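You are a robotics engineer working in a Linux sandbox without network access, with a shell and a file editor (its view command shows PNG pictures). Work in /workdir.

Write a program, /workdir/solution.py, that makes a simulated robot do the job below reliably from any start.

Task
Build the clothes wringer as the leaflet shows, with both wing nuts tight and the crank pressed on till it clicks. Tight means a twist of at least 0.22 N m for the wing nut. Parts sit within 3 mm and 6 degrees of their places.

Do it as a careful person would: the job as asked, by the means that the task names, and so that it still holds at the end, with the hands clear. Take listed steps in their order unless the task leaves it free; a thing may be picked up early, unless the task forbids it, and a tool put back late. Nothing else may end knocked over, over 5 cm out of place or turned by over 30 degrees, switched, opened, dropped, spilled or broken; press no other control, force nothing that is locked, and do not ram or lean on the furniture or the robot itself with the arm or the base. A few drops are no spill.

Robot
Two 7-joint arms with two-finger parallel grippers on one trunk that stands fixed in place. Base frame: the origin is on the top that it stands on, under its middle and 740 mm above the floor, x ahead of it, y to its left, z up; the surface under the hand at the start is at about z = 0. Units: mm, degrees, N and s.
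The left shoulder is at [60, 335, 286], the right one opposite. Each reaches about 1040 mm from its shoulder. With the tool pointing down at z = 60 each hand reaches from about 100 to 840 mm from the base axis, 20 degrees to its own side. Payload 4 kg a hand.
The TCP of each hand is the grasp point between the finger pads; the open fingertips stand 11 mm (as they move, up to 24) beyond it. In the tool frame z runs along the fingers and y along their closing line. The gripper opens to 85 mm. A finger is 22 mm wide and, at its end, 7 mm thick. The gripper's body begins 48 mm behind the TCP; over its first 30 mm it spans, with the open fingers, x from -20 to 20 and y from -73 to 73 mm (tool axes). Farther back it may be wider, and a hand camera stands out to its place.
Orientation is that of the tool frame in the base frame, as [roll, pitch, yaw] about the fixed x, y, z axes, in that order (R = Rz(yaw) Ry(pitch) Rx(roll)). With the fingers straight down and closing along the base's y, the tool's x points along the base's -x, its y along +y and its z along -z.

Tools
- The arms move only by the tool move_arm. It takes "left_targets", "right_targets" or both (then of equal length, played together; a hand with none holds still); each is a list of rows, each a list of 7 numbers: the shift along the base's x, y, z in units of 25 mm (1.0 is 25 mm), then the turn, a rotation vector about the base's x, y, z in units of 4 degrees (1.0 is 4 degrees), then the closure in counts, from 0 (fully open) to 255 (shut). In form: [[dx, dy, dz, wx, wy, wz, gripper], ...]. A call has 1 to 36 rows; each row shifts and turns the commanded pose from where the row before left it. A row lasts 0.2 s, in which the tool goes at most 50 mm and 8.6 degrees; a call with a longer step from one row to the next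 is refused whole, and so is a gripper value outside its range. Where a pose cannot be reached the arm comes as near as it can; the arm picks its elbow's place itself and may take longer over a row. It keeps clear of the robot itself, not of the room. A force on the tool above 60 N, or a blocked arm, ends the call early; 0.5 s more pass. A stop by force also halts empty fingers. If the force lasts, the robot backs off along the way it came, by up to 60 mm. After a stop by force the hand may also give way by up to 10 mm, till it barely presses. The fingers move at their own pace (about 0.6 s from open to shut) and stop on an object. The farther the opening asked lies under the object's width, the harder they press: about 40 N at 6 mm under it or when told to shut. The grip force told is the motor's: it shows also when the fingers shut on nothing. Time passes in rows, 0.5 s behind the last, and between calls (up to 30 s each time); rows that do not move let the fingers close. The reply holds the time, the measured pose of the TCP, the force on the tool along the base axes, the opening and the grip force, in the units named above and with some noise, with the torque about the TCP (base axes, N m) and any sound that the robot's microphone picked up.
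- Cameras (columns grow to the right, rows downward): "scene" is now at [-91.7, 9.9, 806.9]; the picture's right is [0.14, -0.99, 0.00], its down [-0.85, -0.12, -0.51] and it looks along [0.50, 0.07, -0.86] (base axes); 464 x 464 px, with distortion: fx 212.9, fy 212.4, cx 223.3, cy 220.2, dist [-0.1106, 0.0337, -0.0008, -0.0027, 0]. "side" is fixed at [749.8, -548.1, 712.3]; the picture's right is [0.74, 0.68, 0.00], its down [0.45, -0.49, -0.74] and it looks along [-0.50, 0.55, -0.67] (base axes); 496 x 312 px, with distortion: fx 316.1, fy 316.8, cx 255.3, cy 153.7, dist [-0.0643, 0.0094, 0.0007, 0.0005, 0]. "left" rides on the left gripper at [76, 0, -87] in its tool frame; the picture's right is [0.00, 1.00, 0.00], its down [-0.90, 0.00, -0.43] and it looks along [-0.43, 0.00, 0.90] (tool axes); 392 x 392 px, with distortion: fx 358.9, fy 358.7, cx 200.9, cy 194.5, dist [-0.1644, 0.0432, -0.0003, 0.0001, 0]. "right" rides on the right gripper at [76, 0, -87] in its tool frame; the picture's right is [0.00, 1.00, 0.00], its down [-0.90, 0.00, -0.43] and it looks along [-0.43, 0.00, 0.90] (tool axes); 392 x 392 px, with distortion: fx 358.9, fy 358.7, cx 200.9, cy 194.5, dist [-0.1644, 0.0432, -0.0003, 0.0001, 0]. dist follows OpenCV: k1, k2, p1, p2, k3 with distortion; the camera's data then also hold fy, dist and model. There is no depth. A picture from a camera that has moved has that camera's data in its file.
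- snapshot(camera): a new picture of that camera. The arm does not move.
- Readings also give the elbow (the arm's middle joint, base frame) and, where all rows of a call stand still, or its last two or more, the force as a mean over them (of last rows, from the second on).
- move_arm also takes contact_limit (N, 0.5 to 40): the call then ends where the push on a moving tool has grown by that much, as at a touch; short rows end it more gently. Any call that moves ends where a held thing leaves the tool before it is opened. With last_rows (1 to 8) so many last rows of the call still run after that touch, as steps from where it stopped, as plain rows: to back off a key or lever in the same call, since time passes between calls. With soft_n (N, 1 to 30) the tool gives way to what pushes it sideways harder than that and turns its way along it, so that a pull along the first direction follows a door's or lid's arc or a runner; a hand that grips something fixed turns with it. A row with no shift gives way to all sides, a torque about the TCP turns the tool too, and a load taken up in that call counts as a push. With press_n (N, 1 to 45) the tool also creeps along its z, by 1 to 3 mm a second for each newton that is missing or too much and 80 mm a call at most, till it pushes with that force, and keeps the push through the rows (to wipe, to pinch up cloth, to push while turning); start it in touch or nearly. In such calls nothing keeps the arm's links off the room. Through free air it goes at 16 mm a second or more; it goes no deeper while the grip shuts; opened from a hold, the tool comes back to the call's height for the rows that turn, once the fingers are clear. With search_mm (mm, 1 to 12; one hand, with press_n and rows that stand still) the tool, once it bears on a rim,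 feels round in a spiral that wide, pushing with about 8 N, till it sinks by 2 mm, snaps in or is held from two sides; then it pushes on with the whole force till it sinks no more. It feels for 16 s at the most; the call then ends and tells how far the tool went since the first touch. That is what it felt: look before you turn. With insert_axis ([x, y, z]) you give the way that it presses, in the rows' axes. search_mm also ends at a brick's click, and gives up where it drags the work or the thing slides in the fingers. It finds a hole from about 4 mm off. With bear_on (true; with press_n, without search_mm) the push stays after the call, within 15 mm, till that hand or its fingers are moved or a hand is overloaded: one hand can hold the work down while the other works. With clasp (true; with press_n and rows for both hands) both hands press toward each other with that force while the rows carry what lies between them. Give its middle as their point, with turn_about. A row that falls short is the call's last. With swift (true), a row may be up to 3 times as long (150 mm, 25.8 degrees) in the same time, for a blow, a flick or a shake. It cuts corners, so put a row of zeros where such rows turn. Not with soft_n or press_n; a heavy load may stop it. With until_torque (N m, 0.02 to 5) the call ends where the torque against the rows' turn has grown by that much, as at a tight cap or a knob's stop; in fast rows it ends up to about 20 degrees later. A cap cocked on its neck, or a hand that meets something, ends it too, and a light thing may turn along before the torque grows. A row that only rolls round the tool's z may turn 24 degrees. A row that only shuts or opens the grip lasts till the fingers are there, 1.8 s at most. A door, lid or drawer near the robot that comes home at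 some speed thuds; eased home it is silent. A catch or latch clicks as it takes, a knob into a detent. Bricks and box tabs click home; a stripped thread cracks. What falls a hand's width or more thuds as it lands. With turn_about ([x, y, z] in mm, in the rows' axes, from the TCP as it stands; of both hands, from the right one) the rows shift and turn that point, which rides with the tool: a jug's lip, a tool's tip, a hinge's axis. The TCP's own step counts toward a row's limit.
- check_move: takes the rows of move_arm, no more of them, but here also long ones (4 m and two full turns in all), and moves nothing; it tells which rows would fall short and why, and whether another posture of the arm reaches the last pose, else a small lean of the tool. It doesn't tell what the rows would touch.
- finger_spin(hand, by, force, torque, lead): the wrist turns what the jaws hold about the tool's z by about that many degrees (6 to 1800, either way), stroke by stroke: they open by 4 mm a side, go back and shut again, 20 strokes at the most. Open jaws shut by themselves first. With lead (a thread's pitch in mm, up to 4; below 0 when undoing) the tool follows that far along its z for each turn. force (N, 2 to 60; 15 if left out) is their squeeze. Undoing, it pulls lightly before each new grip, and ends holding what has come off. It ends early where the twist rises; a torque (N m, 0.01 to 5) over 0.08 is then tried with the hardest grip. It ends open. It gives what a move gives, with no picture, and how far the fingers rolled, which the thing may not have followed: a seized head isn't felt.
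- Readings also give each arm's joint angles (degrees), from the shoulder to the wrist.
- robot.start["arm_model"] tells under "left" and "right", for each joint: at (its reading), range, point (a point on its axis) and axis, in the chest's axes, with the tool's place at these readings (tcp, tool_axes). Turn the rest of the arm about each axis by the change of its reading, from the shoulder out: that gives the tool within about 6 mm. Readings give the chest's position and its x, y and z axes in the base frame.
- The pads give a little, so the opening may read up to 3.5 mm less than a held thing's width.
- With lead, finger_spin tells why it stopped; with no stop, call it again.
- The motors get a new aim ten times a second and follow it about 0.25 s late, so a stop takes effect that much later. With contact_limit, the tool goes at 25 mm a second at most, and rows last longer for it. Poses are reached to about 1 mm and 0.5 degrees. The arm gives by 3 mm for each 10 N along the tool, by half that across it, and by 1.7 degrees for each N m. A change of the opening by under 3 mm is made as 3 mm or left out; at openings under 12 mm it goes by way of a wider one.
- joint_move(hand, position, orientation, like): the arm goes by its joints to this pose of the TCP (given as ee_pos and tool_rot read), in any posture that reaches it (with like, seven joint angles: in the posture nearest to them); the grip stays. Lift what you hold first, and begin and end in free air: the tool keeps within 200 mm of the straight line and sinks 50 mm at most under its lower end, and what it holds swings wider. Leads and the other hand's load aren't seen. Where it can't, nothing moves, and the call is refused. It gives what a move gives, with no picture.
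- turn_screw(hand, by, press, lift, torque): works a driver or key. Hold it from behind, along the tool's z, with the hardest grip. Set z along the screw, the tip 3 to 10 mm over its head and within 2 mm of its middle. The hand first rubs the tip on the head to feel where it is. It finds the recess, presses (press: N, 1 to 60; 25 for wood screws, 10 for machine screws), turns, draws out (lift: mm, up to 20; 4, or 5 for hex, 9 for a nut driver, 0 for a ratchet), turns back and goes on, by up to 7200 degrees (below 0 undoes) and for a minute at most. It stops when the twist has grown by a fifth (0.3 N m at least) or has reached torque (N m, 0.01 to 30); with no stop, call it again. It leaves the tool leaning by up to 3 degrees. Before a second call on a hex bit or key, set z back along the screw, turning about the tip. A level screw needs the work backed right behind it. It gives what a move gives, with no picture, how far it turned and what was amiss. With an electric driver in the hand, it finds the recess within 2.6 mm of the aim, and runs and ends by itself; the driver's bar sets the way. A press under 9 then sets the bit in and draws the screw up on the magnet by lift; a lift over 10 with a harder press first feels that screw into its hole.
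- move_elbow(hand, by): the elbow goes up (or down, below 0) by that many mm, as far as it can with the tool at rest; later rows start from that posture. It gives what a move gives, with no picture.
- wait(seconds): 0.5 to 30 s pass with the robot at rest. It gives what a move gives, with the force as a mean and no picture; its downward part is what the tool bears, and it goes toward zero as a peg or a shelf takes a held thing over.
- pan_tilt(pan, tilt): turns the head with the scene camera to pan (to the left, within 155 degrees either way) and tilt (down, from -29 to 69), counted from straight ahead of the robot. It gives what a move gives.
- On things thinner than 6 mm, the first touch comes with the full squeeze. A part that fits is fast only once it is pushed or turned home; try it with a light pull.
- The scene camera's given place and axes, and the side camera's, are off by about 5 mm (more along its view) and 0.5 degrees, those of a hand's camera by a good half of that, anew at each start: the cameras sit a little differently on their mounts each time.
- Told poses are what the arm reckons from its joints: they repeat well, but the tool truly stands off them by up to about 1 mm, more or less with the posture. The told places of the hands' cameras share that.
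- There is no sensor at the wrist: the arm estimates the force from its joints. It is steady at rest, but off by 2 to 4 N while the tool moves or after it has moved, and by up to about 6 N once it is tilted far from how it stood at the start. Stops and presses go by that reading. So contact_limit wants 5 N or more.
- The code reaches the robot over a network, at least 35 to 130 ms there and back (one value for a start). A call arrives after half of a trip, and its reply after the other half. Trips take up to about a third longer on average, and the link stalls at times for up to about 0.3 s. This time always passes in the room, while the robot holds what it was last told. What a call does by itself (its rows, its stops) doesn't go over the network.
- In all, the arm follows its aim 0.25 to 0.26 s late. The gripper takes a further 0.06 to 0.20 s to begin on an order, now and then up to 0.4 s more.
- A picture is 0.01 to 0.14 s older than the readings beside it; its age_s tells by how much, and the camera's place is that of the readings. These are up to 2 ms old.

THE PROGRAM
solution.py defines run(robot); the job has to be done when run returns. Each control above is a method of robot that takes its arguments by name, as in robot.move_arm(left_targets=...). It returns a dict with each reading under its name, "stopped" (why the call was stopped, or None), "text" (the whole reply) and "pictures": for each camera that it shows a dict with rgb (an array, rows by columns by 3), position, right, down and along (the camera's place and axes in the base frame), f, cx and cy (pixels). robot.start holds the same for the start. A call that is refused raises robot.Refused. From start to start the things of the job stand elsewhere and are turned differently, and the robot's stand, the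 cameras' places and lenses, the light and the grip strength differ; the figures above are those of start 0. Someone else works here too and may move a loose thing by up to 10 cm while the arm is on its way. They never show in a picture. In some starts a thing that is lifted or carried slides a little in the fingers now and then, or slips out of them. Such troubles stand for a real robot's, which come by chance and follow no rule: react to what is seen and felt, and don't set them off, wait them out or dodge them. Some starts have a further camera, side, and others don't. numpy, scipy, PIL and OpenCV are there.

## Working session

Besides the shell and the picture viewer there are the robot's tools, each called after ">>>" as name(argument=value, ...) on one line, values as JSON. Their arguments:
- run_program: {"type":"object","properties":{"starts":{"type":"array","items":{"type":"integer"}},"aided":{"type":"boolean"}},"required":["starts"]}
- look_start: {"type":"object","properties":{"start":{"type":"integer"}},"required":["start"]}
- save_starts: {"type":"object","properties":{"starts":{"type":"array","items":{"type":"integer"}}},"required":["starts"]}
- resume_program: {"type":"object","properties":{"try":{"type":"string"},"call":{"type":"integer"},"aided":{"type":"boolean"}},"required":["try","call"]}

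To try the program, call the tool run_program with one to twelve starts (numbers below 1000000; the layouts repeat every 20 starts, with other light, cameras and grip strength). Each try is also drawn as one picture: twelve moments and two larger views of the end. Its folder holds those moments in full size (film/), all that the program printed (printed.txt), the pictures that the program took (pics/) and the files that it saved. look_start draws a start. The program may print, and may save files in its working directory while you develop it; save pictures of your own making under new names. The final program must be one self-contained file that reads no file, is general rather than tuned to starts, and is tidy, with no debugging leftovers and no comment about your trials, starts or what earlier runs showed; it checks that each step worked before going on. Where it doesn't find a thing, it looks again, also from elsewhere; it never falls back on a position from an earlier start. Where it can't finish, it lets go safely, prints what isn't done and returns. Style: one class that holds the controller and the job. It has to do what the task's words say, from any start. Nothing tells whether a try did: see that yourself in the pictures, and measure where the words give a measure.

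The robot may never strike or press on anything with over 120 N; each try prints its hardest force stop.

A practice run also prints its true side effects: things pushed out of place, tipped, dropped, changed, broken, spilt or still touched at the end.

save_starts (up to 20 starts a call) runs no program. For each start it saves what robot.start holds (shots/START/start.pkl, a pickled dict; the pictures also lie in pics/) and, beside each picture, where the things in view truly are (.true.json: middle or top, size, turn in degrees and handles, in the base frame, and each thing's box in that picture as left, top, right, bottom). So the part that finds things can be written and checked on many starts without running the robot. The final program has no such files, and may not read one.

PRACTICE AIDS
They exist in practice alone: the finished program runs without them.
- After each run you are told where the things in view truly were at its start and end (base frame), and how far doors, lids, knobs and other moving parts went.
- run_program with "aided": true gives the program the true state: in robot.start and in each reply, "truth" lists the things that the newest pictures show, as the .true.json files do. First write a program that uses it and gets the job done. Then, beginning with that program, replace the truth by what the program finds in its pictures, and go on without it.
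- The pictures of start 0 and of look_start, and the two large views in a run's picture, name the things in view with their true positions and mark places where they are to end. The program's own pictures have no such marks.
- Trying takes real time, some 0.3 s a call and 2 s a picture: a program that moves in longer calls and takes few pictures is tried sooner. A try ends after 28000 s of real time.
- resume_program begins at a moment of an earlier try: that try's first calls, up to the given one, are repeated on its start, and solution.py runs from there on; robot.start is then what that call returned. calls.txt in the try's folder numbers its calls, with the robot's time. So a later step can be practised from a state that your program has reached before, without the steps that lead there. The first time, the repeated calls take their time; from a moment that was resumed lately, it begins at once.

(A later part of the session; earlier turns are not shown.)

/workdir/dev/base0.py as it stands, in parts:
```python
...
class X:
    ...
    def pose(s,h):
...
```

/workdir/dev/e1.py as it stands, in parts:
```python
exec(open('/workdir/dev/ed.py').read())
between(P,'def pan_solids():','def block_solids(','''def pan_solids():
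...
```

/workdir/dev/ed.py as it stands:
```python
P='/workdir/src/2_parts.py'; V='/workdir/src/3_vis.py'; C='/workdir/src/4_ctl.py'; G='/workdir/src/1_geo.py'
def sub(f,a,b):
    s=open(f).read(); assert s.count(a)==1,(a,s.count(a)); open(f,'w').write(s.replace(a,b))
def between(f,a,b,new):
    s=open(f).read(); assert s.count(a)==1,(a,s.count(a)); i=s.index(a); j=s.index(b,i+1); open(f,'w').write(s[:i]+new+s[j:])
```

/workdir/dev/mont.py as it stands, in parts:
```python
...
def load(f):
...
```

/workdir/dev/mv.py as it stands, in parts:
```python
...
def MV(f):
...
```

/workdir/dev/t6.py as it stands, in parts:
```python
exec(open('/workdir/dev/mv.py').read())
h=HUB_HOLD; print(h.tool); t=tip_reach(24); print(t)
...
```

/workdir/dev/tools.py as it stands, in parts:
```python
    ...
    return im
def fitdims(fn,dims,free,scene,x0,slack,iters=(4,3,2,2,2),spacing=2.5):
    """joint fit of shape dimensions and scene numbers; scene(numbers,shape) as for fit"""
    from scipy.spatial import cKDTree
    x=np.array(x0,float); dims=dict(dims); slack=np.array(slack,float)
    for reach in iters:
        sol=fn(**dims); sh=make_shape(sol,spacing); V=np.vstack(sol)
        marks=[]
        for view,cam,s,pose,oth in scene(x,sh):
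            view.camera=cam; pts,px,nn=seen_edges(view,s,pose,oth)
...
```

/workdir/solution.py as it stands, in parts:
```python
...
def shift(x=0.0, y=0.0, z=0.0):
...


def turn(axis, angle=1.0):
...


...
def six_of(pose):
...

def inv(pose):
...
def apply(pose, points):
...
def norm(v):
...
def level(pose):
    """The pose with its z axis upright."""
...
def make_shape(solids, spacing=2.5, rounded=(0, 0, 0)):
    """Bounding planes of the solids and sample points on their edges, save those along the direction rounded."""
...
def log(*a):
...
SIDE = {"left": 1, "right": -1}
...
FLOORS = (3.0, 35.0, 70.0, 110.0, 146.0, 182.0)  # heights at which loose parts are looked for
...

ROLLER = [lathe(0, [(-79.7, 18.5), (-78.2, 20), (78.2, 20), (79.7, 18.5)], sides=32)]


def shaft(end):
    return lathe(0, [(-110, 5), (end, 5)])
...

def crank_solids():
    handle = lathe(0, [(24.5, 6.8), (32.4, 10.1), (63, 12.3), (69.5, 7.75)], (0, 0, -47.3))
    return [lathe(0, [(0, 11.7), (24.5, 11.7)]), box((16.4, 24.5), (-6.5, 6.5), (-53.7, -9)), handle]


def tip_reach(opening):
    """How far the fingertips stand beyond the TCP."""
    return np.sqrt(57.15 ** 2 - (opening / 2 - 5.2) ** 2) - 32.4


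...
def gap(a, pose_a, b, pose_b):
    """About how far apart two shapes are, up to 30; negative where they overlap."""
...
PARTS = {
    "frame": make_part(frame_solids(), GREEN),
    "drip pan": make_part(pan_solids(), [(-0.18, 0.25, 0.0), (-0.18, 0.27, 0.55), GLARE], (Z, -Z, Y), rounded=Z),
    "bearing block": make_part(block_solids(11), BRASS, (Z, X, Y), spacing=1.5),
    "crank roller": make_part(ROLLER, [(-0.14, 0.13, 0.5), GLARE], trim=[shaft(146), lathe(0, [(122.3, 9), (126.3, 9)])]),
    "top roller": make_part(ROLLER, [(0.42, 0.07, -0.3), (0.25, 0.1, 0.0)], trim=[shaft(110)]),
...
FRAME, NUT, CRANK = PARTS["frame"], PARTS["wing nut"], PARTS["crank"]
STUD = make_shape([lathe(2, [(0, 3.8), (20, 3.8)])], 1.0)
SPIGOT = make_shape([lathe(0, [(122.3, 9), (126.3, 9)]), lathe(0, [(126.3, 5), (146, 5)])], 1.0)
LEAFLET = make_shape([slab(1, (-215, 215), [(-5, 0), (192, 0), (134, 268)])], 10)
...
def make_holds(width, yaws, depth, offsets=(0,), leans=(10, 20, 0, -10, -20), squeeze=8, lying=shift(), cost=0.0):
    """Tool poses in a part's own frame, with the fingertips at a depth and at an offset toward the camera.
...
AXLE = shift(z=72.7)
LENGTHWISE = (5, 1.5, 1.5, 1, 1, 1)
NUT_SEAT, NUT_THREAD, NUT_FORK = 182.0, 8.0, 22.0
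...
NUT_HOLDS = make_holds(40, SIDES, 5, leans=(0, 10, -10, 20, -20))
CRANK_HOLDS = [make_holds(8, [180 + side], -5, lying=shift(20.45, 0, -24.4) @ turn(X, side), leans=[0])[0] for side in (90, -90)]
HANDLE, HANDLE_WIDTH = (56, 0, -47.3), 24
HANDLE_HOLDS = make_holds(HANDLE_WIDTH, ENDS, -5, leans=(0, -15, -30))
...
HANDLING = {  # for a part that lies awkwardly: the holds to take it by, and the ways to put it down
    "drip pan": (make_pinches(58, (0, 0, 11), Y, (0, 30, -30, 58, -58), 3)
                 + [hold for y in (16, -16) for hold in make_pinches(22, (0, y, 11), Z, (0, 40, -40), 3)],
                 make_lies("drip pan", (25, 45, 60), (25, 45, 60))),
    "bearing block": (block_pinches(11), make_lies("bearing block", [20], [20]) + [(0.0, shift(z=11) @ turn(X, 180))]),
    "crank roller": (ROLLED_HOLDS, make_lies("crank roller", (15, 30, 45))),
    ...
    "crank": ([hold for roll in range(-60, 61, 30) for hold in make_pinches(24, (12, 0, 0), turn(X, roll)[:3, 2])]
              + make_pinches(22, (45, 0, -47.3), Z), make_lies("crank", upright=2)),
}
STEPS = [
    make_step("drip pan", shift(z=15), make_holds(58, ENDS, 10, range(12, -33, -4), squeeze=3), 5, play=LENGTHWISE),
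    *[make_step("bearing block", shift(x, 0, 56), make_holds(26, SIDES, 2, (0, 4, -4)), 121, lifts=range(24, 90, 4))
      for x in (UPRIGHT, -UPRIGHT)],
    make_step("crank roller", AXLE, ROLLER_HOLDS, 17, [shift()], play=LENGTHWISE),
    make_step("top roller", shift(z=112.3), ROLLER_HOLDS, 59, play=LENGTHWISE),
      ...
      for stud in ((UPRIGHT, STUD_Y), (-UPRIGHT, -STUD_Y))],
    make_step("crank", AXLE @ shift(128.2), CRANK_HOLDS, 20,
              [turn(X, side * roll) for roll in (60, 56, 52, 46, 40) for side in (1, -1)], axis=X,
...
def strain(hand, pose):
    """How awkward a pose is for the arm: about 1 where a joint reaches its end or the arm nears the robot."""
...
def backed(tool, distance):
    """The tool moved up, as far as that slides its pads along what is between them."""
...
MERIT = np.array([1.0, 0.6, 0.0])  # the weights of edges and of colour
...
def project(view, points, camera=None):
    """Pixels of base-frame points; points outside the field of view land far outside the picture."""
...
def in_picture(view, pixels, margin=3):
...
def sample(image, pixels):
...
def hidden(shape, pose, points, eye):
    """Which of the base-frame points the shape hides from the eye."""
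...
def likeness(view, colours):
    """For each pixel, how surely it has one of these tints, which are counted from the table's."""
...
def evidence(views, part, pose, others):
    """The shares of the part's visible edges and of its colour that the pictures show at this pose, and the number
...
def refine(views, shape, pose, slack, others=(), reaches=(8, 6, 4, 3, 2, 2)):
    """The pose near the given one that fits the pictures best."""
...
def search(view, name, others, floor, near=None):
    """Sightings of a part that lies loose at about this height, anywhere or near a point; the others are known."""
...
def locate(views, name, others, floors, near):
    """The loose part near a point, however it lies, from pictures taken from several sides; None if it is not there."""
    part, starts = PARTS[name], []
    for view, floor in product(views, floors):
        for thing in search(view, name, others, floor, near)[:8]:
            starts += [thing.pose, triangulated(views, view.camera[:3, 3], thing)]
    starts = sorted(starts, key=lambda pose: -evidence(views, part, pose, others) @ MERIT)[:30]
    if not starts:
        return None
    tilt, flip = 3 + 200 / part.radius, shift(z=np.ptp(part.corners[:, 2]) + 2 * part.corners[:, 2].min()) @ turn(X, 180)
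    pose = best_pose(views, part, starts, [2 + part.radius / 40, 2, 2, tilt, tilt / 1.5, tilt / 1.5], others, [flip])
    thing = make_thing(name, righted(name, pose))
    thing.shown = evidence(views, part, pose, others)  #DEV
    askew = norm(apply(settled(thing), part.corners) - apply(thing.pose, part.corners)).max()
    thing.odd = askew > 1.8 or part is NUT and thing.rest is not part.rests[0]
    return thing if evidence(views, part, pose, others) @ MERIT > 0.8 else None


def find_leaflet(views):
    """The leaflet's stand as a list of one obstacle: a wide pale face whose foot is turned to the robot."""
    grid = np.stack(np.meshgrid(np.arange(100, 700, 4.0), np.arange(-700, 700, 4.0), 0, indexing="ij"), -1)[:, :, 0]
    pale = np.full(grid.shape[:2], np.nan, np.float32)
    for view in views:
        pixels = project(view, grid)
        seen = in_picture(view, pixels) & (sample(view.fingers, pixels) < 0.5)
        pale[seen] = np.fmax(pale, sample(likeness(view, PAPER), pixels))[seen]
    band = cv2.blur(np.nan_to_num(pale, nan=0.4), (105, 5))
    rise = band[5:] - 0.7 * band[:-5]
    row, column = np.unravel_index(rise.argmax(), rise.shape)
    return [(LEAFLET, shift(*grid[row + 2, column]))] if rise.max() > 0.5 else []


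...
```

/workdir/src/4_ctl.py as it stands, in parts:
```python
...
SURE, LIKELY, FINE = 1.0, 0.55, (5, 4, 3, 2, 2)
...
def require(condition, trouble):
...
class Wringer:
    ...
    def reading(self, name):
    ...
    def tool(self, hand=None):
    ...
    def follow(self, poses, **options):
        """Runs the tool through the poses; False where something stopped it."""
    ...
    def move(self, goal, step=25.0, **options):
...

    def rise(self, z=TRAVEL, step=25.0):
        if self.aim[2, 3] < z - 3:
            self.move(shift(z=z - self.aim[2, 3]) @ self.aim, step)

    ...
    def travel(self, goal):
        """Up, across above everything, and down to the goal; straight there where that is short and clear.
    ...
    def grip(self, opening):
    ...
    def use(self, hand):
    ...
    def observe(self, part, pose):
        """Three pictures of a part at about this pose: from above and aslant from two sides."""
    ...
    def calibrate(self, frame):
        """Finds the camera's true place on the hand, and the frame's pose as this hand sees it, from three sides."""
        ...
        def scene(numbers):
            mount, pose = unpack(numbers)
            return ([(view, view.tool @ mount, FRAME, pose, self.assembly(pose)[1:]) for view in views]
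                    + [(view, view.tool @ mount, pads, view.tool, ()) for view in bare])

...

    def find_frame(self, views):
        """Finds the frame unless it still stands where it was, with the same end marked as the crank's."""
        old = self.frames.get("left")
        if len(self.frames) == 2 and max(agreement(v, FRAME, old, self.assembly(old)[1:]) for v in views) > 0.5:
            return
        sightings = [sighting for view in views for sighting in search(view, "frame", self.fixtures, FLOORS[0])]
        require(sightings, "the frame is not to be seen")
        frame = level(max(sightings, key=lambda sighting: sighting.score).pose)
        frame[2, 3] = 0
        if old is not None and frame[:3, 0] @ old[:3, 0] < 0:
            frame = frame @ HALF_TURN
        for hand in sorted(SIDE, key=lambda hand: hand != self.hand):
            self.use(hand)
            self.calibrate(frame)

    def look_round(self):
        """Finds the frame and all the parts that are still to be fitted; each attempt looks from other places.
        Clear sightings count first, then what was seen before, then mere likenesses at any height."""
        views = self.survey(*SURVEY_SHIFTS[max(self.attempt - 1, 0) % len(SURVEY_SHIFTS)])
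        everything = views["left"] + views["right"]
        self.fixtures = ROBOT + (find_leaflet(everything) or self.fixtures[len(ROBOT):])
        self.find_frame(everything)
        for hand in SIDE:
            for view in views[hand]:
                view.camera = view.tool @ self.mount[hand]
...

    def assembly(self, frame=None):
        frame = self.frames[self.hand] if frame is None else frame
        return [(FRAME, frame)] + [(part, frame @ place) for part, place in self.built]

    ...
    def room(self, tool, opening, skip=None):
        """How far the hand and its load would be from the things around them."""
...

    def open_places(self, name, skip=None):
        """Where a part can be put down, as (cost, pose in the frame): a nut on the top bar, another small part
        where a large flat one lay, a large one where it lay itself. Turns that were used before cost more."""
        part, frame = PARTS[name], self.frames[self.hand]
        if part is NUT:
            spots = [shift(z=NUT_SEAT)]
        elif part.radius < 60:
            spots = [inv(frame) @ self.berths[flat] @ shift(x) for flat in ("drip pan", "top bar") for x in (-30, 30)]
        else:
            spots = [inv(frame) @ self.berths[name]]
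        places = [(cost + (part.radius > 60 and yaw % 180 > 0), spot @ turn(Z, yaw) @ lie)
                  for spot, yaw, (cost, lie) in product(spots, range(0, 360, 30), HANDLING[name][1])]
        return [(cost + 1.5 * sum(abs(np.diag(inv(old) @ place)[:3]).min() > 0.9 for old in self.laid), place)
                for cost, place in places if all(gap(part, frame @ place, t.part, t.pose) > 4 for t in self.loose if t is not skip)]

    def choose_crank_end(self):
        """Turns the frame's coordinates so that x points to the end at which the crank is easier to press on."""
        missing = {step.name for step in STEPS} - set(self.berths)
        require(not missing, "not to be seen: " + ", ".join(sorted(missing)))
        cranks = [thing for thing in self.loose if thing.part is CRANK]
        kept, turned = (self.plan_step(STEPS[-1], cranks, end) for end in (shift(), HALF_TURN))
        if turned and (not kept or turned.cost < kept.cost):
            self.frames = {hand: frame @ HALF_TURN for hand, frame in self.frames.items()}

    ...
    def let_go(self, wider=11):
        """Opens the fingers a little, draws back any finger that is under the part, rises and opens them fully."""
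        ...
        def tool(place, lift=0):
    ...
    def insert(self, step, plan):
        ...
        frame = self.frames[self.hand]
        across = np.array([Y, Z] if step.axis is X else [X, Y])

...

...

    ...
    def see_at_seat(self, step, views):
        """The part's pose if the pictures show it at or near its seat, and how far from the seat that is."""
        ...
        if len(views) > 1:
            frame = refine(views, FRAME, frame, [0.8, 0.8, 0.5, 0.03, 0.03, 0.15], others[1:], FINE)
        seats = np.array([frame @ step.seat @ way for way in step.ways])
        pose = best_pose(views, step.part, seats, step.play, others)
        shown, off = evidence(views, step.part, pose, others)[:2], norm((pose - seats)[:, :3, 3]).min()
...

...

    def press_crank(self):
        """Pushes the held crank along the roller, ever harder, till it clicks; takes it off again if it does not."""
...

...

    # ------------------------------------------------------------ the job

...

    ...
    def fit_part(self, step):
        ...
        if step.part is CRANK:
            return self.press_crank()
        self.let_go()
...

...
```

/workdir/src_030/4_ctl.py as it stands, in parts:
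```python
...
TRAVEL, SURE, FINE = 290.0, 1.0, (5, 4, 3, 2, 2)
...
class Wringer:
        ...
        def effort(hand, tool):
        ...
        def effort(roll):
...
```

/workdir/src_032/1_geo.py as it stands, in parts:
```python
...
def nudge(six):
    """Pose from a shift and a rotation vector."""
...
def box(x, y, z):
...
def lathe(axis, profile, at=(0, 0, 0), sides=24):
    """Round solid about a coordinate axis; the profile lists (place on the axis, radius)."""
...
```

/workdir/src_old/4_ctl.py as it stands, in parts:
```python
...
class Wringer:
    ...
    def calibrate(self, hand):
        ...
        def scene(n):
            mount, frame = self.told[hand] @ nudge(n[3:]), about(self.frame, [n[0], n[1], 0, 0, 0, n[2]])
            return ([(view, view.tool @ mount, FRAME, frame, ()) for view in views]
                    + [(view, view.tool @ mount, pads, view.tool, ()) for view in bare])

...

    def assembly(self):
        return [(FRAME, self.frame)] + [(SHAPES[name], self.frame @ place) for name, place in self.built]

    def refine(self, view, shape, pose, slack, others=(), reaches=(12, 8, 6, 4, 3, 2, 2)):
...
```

```bash
cd /workdir; sed -n 59,66p dev/tools.py; cat > dev/t8.py <<'E'
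exec(open('/workdir/dev/mv.py').read())
t=open('/workdir/dev/tools.py').read(); i=t.index('def fitdims'); j=t.find('\ndef ',i+5); exec(t[i:j if j>0 else None])
def crank(r,x0,x1,a0,w,end,hz,r0,r1,r2,r3,h1,h2,h3):
    return [lathe(0,[(x0,r),(x1,r)]),box((a0,x1),(-w,w),(-end,-9)),lathe(0,[(x1,r0),(h1,r1),(h2,r2),(h3,r3)],(0,0,-hz))]
D=dict(r=11.7,x0=0,x1=24.5,a0=16.4,w=6.5,end=53.7,hz=47.3,r0=6.8,r1=10.1,r2=12.3,r3=7.75,h1=32.4,h2=63,h3=69.5)
free=[k for k in D if k!='x0']; R=[]
for run in sorted(glob.glob('/workdir/runs/032_start*')):
    for f in sorted(glob.glob(run+'/o*_inspect.mv'),key=lambda f:int(re.findall(r'/o(\d+)',f)[0])):
        d=pickle.load(open(f,'rb'))
        if d['name']=='crank':
            d=MV(f); out=fitdims(crank,D,free,lambda n,sh:[(v,v.camera,sh,d.pose@nudge(n),()) for v in d.views],np.zeros(6),[2,2,2,5,5,5],spacing=1.0)
            dims=[o for o in out if isinstance(o,dict)][0]; R.append([dims[k] for k in free]); print(run[-3:],np.array(R[-1]),flush=True); break
print(free); print(np.median(R,0))
E
OMP_NUM_THREADS=1 python3 dev/t8.py 2>&1 | tail -20
```

```text
        w=np.concatenate([m[3] for m in marks]); r=res(z); J=np.stack([(res(z+0.01*u)-r)/0.01 for u in np.eye(len(z))],1); st=np.zeros(len(z))
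        for _ in range(8):
            t=0.25*w/(1+((r+J@st)/(0.3*reach))**2); H=J.T@(J*t[:,None])+np.diag(sl**-2.); st=-np.linalg.solve(H,J.T@(r*t)+z/sl**2)
        z=z+st; x=z[:len(x)]; dims.update({k:dims[k]+z[len(x)+i] for i,k in enumerate(free)})
    sd=np.sqrt(np.diag(np.linalg.inv(H)))
    print('x',x,'med res',np.median(np.abs((r+J@st)[w>0.2])).round(3)); print({k:(round(float(dims[k]),2),round(float(sd[len(x)+i]),2)) for i,k in enumerate(free)})
    return x,dims
def defaults(fn):
x [-0.03 -0.21  0.08 -0.58 -0.24  0.46] med res 0.373
{'r': (11.79, 0.18), 'x1': (24.87, 0.25), 'a0': (16.35, 0.28), 'w': (6.51, 0.53), 'end': (54.22, 0.41), 'hz': (47.61, 0.29), 'r0': (6.9, 0.55), 'r1': (10.09, 0.33), 'r2': (12.38, 0.27), 'r3': (7.85, 0.72), 'h1': (31.88, 1.24), 'h2': (63.21, 0.77), 'h3': (69.76, 0.48)}
t89 [11.79 24.87 16.35  6.51 54.22 47.61  6.9  10.09 12.38  7.85 31.88 63.21 69.76]
x [-0.48  0.62  0.54  1.29  0.85 -2.7 ] med res 0.363
{'r': (11.42, 0.2), 'x1': (25.73, 0.26), 'a0': (17.01, 0.31), 'w': (6.01, 0.58), 'end': (53.95, 0.56), 'hz': (47.45, 0.42), 'r0': (6.96, 0.77), 'r1': (10.4, 0.36), 'r2': (12.17, 0.34), 'r3': (7.81, 0.9), 'h1': (33.38, 1.43), 'h2': (64.85, 0.72), 'h3': (70.62, 0.52)}
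t90 [11.42 25.73 17.01  6.01 53.95 47.45  6.96 10.4  12.17  7.81 33.38 64.85 70.62]
x [-0.53 -0.07  1.03  2.06  0.39 -2.69] med res 0.429
{'r': (12.26, 0.17), 'x1': (25.68, 0.26), 'a0': (16.76, 0.28), 'w': (6.19, 0.49), 'end': (54.8, 0.35), 'hz': (48.03, 0.26), 'r0': (6.7, 0.53), 'r1': (10.12, 0.3), 'r2': (12.5, 0.27), 'r3': (8.08, 0.7), 'h1': (32.4, 1.16), 'h2': (64.55, 0.68), 'h3': (70.62, 0.49)}
t92 [12.26 25.68 16.76  6.19 54.8  48.03  6.7  10.12 12.5   8.08 32.4  64.55 70.62]
x [-0.07  0.08  0.76 -0.31 -0.1  -0.1 ] med res 0.29
{'r': (12.11, 0.16), 'x1': (24.6, 0.27), 'a0': (15.82, 0.32), 'w': (5.87, 0.43), 'end': (55.02, 0.48), 'hz': (48.29, 0.28), 'r0': (7.04, 0.39), 'r1': (10.21, 0.27), 'r2': (12.33, 0.22), 'r3': (7.81, 0.41), 'h1': (31.92, 1.15), 'h2': (62.61, 0.62), 'h3': (69.56, 0.35)}
t93 [12.11 24.6  15.82  5.87 55.02 48.29  7.04 10.21 12.33  7.81 31.92 62.61 69.56]
x [-0.18 -0.03  0.3   0.1   0.   -0.59] med res 0.362
{'r': (11.68, 0.18), 'x1': (24.97, 0.23), 'a0': (16.4, 0.26), 'w': (6.39, 0.44), 'end': (54.16, 0.48), 'hz': (47.85, 0.38), 'r0': (7.03, 0.65), 'r1': (10.4, 0.37), 'r2': (12.25, 0.31), 'r3': (7.86, 0.73), 'h1': (32.72, 1.41), 'h2': (63.76, 0.77), 'h3': (69.93, 0.46)}
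t96 [11.68 24.97 16.4   6.39 54.16 47.85  7.03 10.4  12.25  7.86 32.72 63.76 69.93]
x [-0.49 -0.16  0.71  1.56  0.29 -1.45] med res 0.399
{'r': (12.21, 0.15), 'x1': (25.31, 0.26), 'a0': (16.54, 0.29), 'w': (6.18, 0.57), 'end': (54.33, 0.51), 'hz': (47.8, 0.34), 'r0': (6.87, 0.65), 'r1': (10.17, 0.36), 'r2': (12.28, 0.31), 'r3': (7.9, 0.7), 'h1': (32.75, 1.35), 'h2': (64.08, 0.65), 'h3': (70.34, 0.5)}
t98 [12.21 25.31 16.54  6.18 54.33 47.8   6.87 10.17 12.28  7.9  32.75 64.08 70.34]
['r', 'x1', 'a0', 'w', 'end', 'hz', 'r0', 'r1', 'r2', 'r3', 'h1', 'h2', 'h3']
[11.78 24.97 16.41  6.18 54.25 47.82  6.92 10.24 12.35  7.93 32.25 63.87 70.06]
```

```bash
cd /workdir; python3 - <<'E'
exec(open('dev/ed.py').read())
between(P,"def crank_solids():","def tip_reach",'''def crank_solids():
    handle = lathe(0, [(25, 6.9), (32.3, 10.2), (63.8, 12.3), (70, 7.9)], (0, 0, -47.9))
    return [lathe(0, [(0, 11.85), (25, 11.85)]), box((16.2, 25), (-6.1, 6.1), (-54.2, -9)), handle]


''')
sub(P,"SPIGOT = make_shape([lathe(0, [(122.3, 9), (126.3, 9)]), lathe(0, [(126.3, 5), (146, 5)])], 1.0)","SPIGOT = make_shape([COLLAR, lathe(0, [(127.5, 6), (144.8, 6), (146, 4.9)])], 1.0)")
sub(P,"trim=[shaft(146), lathe(0, [(122.3, 9), (126.3, 9)])]","trim=[shaft(146), COLLAR]")
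sub(P,'''sides=32)]

''','''sides=32)]
COLLAR = lathe(0, [(122.3, 9), (127.5, 9)])

''')
sub(P,"make_holds(8, [180 + side], -5, lying=shift(20.45, 0, -24.4) @ turn(X, side), leans=[0])[0] for side in (90, -90)]","make_holds(9, [180 + side], -5, leans=[0], lying=shift(20.6, 0, -24.6) @ turn(X, side))[0]\n               for side in (90, -90)]")
sub(P,"(56, 0, -47.3), 24","(56, 0, -47.9), 24")
sub(P,"(45, 0, -47.3)","(45, 0, -47.9)")
sub(P,"CRANK_HOLDS, 20,","CRANK_HOLDS, 18,")
sub(V,'''def find_leaflet(views):''','''def track_frame(views, frame, built):
    """The pose of the frame, which stood at this one and may have been pushed; built lists its (part, place)s."""
    def fitted(pose):
        return [(part, pose @ place) for part, place in built]

    def match(view, pose):
        points = apply(frame, FRAME.core)
        bare = ~np.any([hidden(*other, points, view.camera[:3, 3]) for other in fitted(frame)] + [points[:, 2] < 0], axis=0)
        pixels = project(view, apply(pose, FRAME.core[bare]) + shifts[:, None])
        seen = in_picture(view, pixels) & (sample(view.fingers, pixels) < 0.5)
        return ((sample(likeness(view, FRAME.colours), pixels) - 0.4) * seen).sum(1)

    shifts, starts = np.array(list(product(range(-114, 115, 6), range(-114, 115, 6), [0]))), []
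    for turned in (frame @ turn(Z, yaw) for yaw in range(-32, 33, 4)):
        matches = sum(match(view, turned) for view in views)
        starts.append((matches.max(), shift(*shifts[matches.argmax()]) @ turned))
    starts = [frame] + [start for _, start in sorted(starts, key=lambda entry: -entry[0])[:3]]
    poses = [refine(views, FRAME, start, [4, 4, 0.01, 0.01, 0.01, 3], fitted(start)) for start in starts]
    shown = [evidence(views, FRAME, pose, fitted(pose))[0] for pose in poses]
    return poses[np.argmax(shown)] if max(shown) > 0.45 else None


def find_leaflet(views):''')
sub(V,'''    return thing if evidence(views, part, pose, others) @ MERIT > 0.8 else None''','''    shown = evidence(views, part, pose, others)
    return thing if shown @ MERIT > 0.8 and shown[2] > 0.25 * evidence(views, part, pose, ())[2] else None''')
between(C,"    def find_frame(self, views):","    def look_round(self):",'''    def find_frame(self, views):
        """Finds the frame, or where it stands now."""
        if len(self.frames) == len(SIDE):
            frame = track_frame(views, self.frames[self.hand], self.built)
            require(frame is not None, "the frame is not to be seen")
            return self.note_frame(frame)
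        sightings = [sighting for view in views for sighting in search(view, "frame", self.fixtures, FLOORS[0])]
        require(sightings, "the frame is not to be seen")
        frame = level(max(sightings, key=lambda sighting: sighting.score).pose)
        frame[2, 3] = 0
        for hand in sorted(SIDE, key=lambda hand: hand != self.hand):
            self.use(hand)
            self.calibrate(frame)

    def note_frame(self, frame):
        """Enters the frame's pose for both hands, if it is clearly not where it was."""
        change = level(frame @ inv(self.frames[self.hand]))
        change[2, 3] = 0
        corners = apply(self.frames[self.hand], FRAME.corners)
        if norm(apply(change, corners) - corners).mean() > 1.8:
            log('FRAME MOVED', six_of(inv(self.frames[self.hand]) @ frame))  #DEV
            self.frames = {hand: change @ pose for hand, pose in self.frames.items()}

''')
sub(C,"self.assembly(pose)[1:]) for view in views]","()) for view in views]")
sub(C,'''    def assembly(self, frame=None):
        frame = self.frames[self.hand] if frame is None else frame
''','''    def assembly(self):
        frame = self.frames[self.hand]
''')
sub(C,'''            frame = refine(views, FRAME, frame, [0.8, 0.8, 0.5, 0.03, 0.03, 0.15], others[1:], FINE)
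        seats''','''            frame = refine(views, FRAME, frame, [0.8, 0.8, 0.5, 0.03, 0.03, 0.15], others[1:], FINE)
            self.note_frame(frame)
        seats''')
sub(C,"across = np.array([Y, Z] if step.axis is X else [X, Y])","across = np.array([1.6 * Z, Y] if step.axis is X else [X, Y])")
sub(C,'''    def rise(self, z=TRAVEL, step=25.0):''','''    def drag(self, goals):
        """Takes the tool through the goals against a resistance, aiming ahead by as much as the arm gives."""
        aim, ahead = self.aim, np.zeros(3)
        for goal in goals:
            self.aim, aim = aim, shift(*ahead) @ goal
            self.move(aim, 3)
            ahead = np.clip(ahead + (goal - self.tool())[:3, 3], -7, 7)

    def rise(self, z=TRAVEL, step=25.0):''')
between(C,"    def press_crank(self):","    # ------------------------------------------------------------ the job",'''    def press_crank(self, step):
        """Pushes the held crank along the roller, ever harder, till it clicks; takes it off again if it does not."""
        frame, start = self.frames[self.hand], self.aim
        out, ahead = frame[:3, 0], 0

        def frame_slid():
            return -(inv(frame @ step.seat) @ self.tool() @ self.load.held)[0, 3] - ROLLER_PLAY

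        while not self.clicked and ahead < 40 and self.reading("contact_force") @ out < 50 and frame_slid() < 6:
            ahead += 3
            if not self.follow([shift(*(back - ahead) * out) @ start for back in (2, 1, 0, 0, 0)]):
                break
            self.aim = shift(*-ahead * out) @ start
        self.note_frame(frame @ shift(-max(frame_slid(), 0)))
        self.move(shift(*3 * out) @ self.tool() if self.clicked else shift(*30 * out) @ start, 2)
        require(self.clicked, "it does not click")
        self.let_go(6)

    def hang_crank(self, step):
        """Leads the crank by its handle till it hangs down, with the roller drawn back to the middle."""
        for _ in range(4):
            crank, off = self.see_at_seat(step, self.observe(CRANK, self.frames[self.hand] @ step.seat))
            require(crank is not None and off < 7, "it is not on the roller")
            seat = self.frames[self.hand] @ step.seat
            out, _, _, rolled = six_of(inv(seat) @ crank)[:4]
            if abs(rolled) < 3.5 and abs(out) < 1.6:
                return
            course = [(out, rolled)] + [(0, angle) for angle in np.linspace(rolled, 0, 2 + int(abs(rolled) / 10))[1:]]
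            ways = [[shift(*apply(seat @ shift(x) @ turn(X, angle), HANDLE) - seat[:3, 3]) @ seat @ hold.tool
                     for x, angle in course] for hold in HANDLE_HOLDS]
            way = min(ways, key=lambda way: max(strain(self.hand, tool) + (self.room(tool, 36) < 5) for tool in way))
            self.grip(HANDLE_WIDTH + 11)
            self.travel(backed(way[0], 25))
            require(self.move(way[0], 2.5, contact_limit=9), "the fingers met something")
            self.grip(HANDLE_WIDTH - 2)
            self.drag(way[1:] + 2 * way[-1:])
            self.let_go()
        raise RuntimeError("it does not turn down")

''')
sub(C,"return self.press_crank()","return self.press_crank(step)")
sub(P,"LENGTHWISE = ","ROLLER_PLAY = 4.0\nLENGTHWISE = ")
between(C,"    def open_places(self, name, skip=None):","    def choose_crank_end",'''    def open_places(self, name, skip=None):
        """Where a part can be put down, as (cost, pose in the frame): a nut on the top bar, another small part
        where a large flat one lay, a large one where it lay itself. Turns that were used before cost more, and so
        do places of the crank from which no hand could fit it."""
        part, frame, last = PARTS[name], self.frames[self.hand], STEPS[-1]
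        fitting = [(hand, hold, min(effort(hand, frame @ last.seat @ way @ hold.tool) for way in last.turns))
                   for hand, hold in product(SIDE, last.holds)]

        def sequel(place):
            return min(4, *(cost + effort(hand, frame @ place @ hold.tool) for hand, hold, cost in fitting)) if part is CRANK else 0

        own = [inv(frame) @ self.berths[name]]
        flat = [inv(frame) @ self.berths[other] @ shift(x) for other in ("drip pan", "top bar") for x in (-30, 30)]
        spots = [shift(z=NUT_SEAT)] if part is NUT else own + flat if part is CRANK else flat if part.radius < 60 else own
        places = [(cost + (spot is own[0] and yaw % 180 > 0), spot @ turn(Z, yaw) @ lie)
                  for spot, yaw, (cost, lie) in product(spots, range(0, 360, 30), HANDLING[name][1])]
        return [(cost + sequel(place) + 1.5 * sum(abs(np.diag(inv(old) @ place)[:3]).min() > 0.9 for old in self.laid), place)
                for cost, place in places if all(gap(part, frame @ place, t.part, t.pose) > 4 for t in self.loose if t is not skip)]

''')
E
grep -n "assembly(" src/4_ctl.py | grep -v "assembly()"; ./mk.sh; python3 - <<'E'
exec(open('/workdir/solution.py').read())
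print(CRANK.radius,[r.pose for r in CRANK.rests][0], CRANK.rests[0].middle)
E
for s in 80 81 83 84 86 87 89 90 92 93 96 98; do ./dg.sh 032_start$s 200 | awk '/KEEP top roller/{f=1} /KEEP pressure/{f=0} f' | grep -E "^(held|SEATED|POKE)" | cut -c1-170; done
```

```text
303:    def assembly(self):
36.9594410993902 [[ 0.99 -0.08 -0.09  0.  ]
 [-0.08  0.06 -0.99  0.  ]
 [ 0.09  0.99  0.05 11.78]
 [ 0.    0.    0.    1.  ]] [17.   12.75 19.91]
held [-0.01 0.02 1.39 0.07 0.34 -0.33] seen [-0.01 0.02 1.36 0.07 0.38 -0.33] 0.8 0.8 TRUE [265.0, 372.0, 24.0] y-90.0 t90 d[0.35 -0.8 -0.3 ]
POKE top roller [0. 0.] -0.04
SEATED top roller 3 True 0.8 [-0.1 0.55 -0.51 -1.16 0.18 -0.07] [0.9 0.95] TRUE [385.0, 102.0, 112.0] y-94.0 t90 d[0.48 -0.75 0.45]
held [-0.36 -0.03 -0.19 -0.25 0.01 0.21] seen [-0.4 -0.04 -0.67 -0.26 0.15 0.2 ] 0.73 0.77 TRUE [265.0, 421.0, 24.0] y-90.0 t90 d[0.17 0.83 0.55]
POKE top roller [0. 0.] 0.26
SEATED top roller 3 True 0.6 [-0.36 -0.39 -0.26 -1.9 -0.03 -0.24] [0.87 0.95] TRUE [328.0, 132.0, 112.0] y-169.0 t90 d[0.46 -0.45 0.21]
held [0.03 0. -0.77 0.12 0.27 -0.11] seen [0.06 0. -1.04 0.11 0.24 -0.11] 0.85 0.84 TRUE [265.0, 371.0, 24.0] y-90.0 t90 d[0.21 -0.77 0.43]
POKE top roller [0. 0.] 0.48
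SEATED top roller 3 True 0.7 [-0.35 -0.34 -0.51 -1.21 0.01 -0.37] [0.88 0.94] TRUE [344.0, 41.0, 112.0] y172.0 t90 d[-0.49 -0.85 0.37]
held [-0.23 -0.06 0.21 -0.15 -0.01 0.37] seen [-0.23 -0.06 0.13 -0.15 0.02 0.37] 0.79 0.79 TRUE [265.0, 270.0, 24.0] y-90.0 t90 d[-0.56 -0.73 -0.35]
POKE top roller [0. 0.] 0.11
SEATED top roller 3 True 0.5 [-0.22 0.42 -0.02 -0.89 0.09 -0.1 ] [0.87 0.96] TRUE [343.0, -82.0, 112.0] y-7.0 t90 d[-0.01 -0.17 -0.61]
held [-0.84 -0.02 0.97 -0.14 -0. 0.18] seen [-0.84 -0. 0.8 -0.14 0.02 0.19] 0.78 0.77 TRUE [265.0, 370.0, 24.0] y-90.0 t90 d[-1.9 -0.12 0.25]
POKE top roller [0. 0.] 0.27
SEATED top roller 3 True 1.7 [-0.2 -1.07 -1.31 -1.55 0.27 -0.11] [0.82 0.95] TRUE [328.0, 51.0, 112.0] y-175.0 t90 d[-0.45 1.46 0.93]
held [1.27 -0.08 0.7 -0.22 0.03 0.2 ] seen [1.24 -0.07 0.92 -0.22 0.13 0.19] 0.73 0.73 TRUE [315.0, 321.0, 24.0] y-90.0 t90 d[1.35 -0.62 0.34]
POKE top roller [0. 0.] 0.12
SEATED top roller 3 True 1.7 [1.52 0.37 -0.56 -2.26 0.26 0.14] [0.88 0.95] TRUE [370.0, 29.0, 112.0] y6.0 t90 d[-0.03 -0.28 0.51]
held [-0.56 -0.1 0.47 -0.1 -0.01 0.24] seen [1.01 -0.08 0.08 -0.1 -0.51 0.21] 0.78 0.73 TRUE [265.0, 270.0, 24.0] y-90.0 t90 d[0.28 1.61 0.88]
POKE top roller [0. 0.] -0.12
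SEATED top roller 3 True 0.9 [-0.27 0.85 0.32 -1.95 0.12 0.05] [0.85 0.96] TRUE [318.0, -60.0, 112.0] y10.0 t90 d[0.74 -0.05 -0.5 ]
held [0.57 -0.01 0.29 -0.26 0.08 0.15] seen [0.54 -0.01 0.54 -0.26 -0.12 0.16] 0.77 0.77 TRUE [265.0, 270.0, 24.0] y-90.0 t90 d[-2.88 0.3 -0.57]
POKE top roller [0. 0.] 1.62
SEATED top roller 3 True 1.4 [-1.32 0.48 -0.12 -2.54 -0.01 0.02] [0.82 0.95] TRUE [323.0, -8.0, 112.0] y1.0 t90 d[-0.37 1.03 -0.2 ]
held [-1.03 0.08 1.13 0.14 0.05 0.1 ] seen [-1.04 0.05 0.52 0.14 0.13 0.07] 0.7 0.76 TRUE [315.0, 371.0, 24.0] y-90.0 t90 d[0.63 -0.98 0.3 ]
POKE top roller [0. 0.] 0.11
SEATED top roller 3 True 1.0 [-0.64 -0.77 -0.13 -0.22 -0.02 -0.02] [0.91 0.94] TRUE [424.0, 121.0, 112.0] y-77.0 t90 d[0.69 -0.17 -0.2 ]
held [1.13 0.05 0.19 0.13 -0.02 -0.22] seen [1.18 0.04 -0.16 0.13 0.16 -0.22] 0.74 0.75 TRUE [315.0, 420.0, 24.0] y-90.0 t90 d[1.39 -0.27 0.51]
POKE top roller [0. 0.] -0.37
SEATED top roller 3 True 2.2 [2.06 0.31 -0.83 -0.74 0.18 0.14] [0.89 0.96] TRUE [397.0, 107.0, 112.0] y-10.0 t90 d[-0.23 -1.42 0.6 ]
held [2.07 0. -0.24 0.13 0.08 -0.03] seen [2.08 0. -0.2 0.13 0.06 -0.03] 0.81 0.81 TRUE [315.0, 271.0, 24.0] y-90.0 t90 d[0.95 -0.06 0.04]
POKE top roller [0. 0.] 0.15
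SEATED top roller 3 True 2.0 [1.68 0.76 -0.64 -1.19 -0.03 0.02] [0.86 0.91] TRUE [360.0, -62.0, 112.0] y-4.0 t90 d[-0.33 0.91 0.55]
held [-0.15 -0.25 0.35 -0.09 -0.11 -0.69] seen [-0.23 -0.26 0.9 -0.09 0.1 -0.68] 0.65 0.66 TRUE [315.0, 321.0, 24.0] y-90.0 t90 d[1.74 0.51 -0.15]
POKE top roller [0. 0.] 0.6
SEATED top roller 3 True 1.7 [1.66 0.04 -0.33 4.05 0.29 -0.42] [0.85 0.94] TRUE [378.0, 24.0, 112.0] y2.0 t90 d[0.12 -1.15 0.47]
```

```bash
cd /workdir; ls; ls src runs | head -80; wc -l src/*; cat mk.sh
```

```text
dev
dg.sh
ex.sh
lg.sh
mk.sh
pics
runs
shots
solution.py
src
src_023
src_025
src_027
src_030
src_031
src_032
src_old
start0
tab.py
runs:
002_start1
003_start0
004_start0
005_start2
006_start16
006_start3
007_start104
007_start12
007_start131
007_start25
007_start49
007_start77
008_start3
009_start3
010_start3
011_start3
012_start3
013_start3
014_start3
015_start3
016_start3
017_start3
018_start3
019_start3
020_start3
021_start3
022_start3
023_start12
023_start26
023_start3
023_start9
024_start9
025_start9
026_start9
027_start20
027_start24
027_start30
027_start32
027_start36
027_start38
027_start45
027_start66
028_start19
028_start24
028_start3
028_start32
028_start36
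028_start38
028_start45
028_start9
029_start32
030_start40
030_start41
030_start43
030_start44
030_start47
030_start51
030_start52
030_start53
030_start55
030_start57
030_start59
030_start62
031_start60
031_start61
031_start63
031_start64
031_start65
031_start67
031_start68
031_start69
031_start70
031_start71
031_start72
031_start73
032_start80
032_start81
032_start83
032_start84
    88 src/0_dev.py
   116 src/1_geo.py
   360 src/2_parts.py
   367 src/3_vis.py
   758 src/4_ctl.py
    91 src/exp1.py
    19 src/exp2.py
   109 src/exp3.py
    16 src/exp4.py
    34 src/exp5.py
     6 src/exp6.py
    23 src/exp7.py
    18 src/exp8.py
    16 src/exp9.py
  2021 total
#!/bin/bash
# dev build: mk.sh [resume state file]
cd /workdir/src; (cat 1_geo.py; if [ -n "$1" ]; then echo "RESUME='$1'"; else echo "RESUME=None"; fi; cat 0_dev.py 2_parts.py 3_vis.py 4_ctl.py) > ../solution.py; cd ..; python3 -c "import solution"
```

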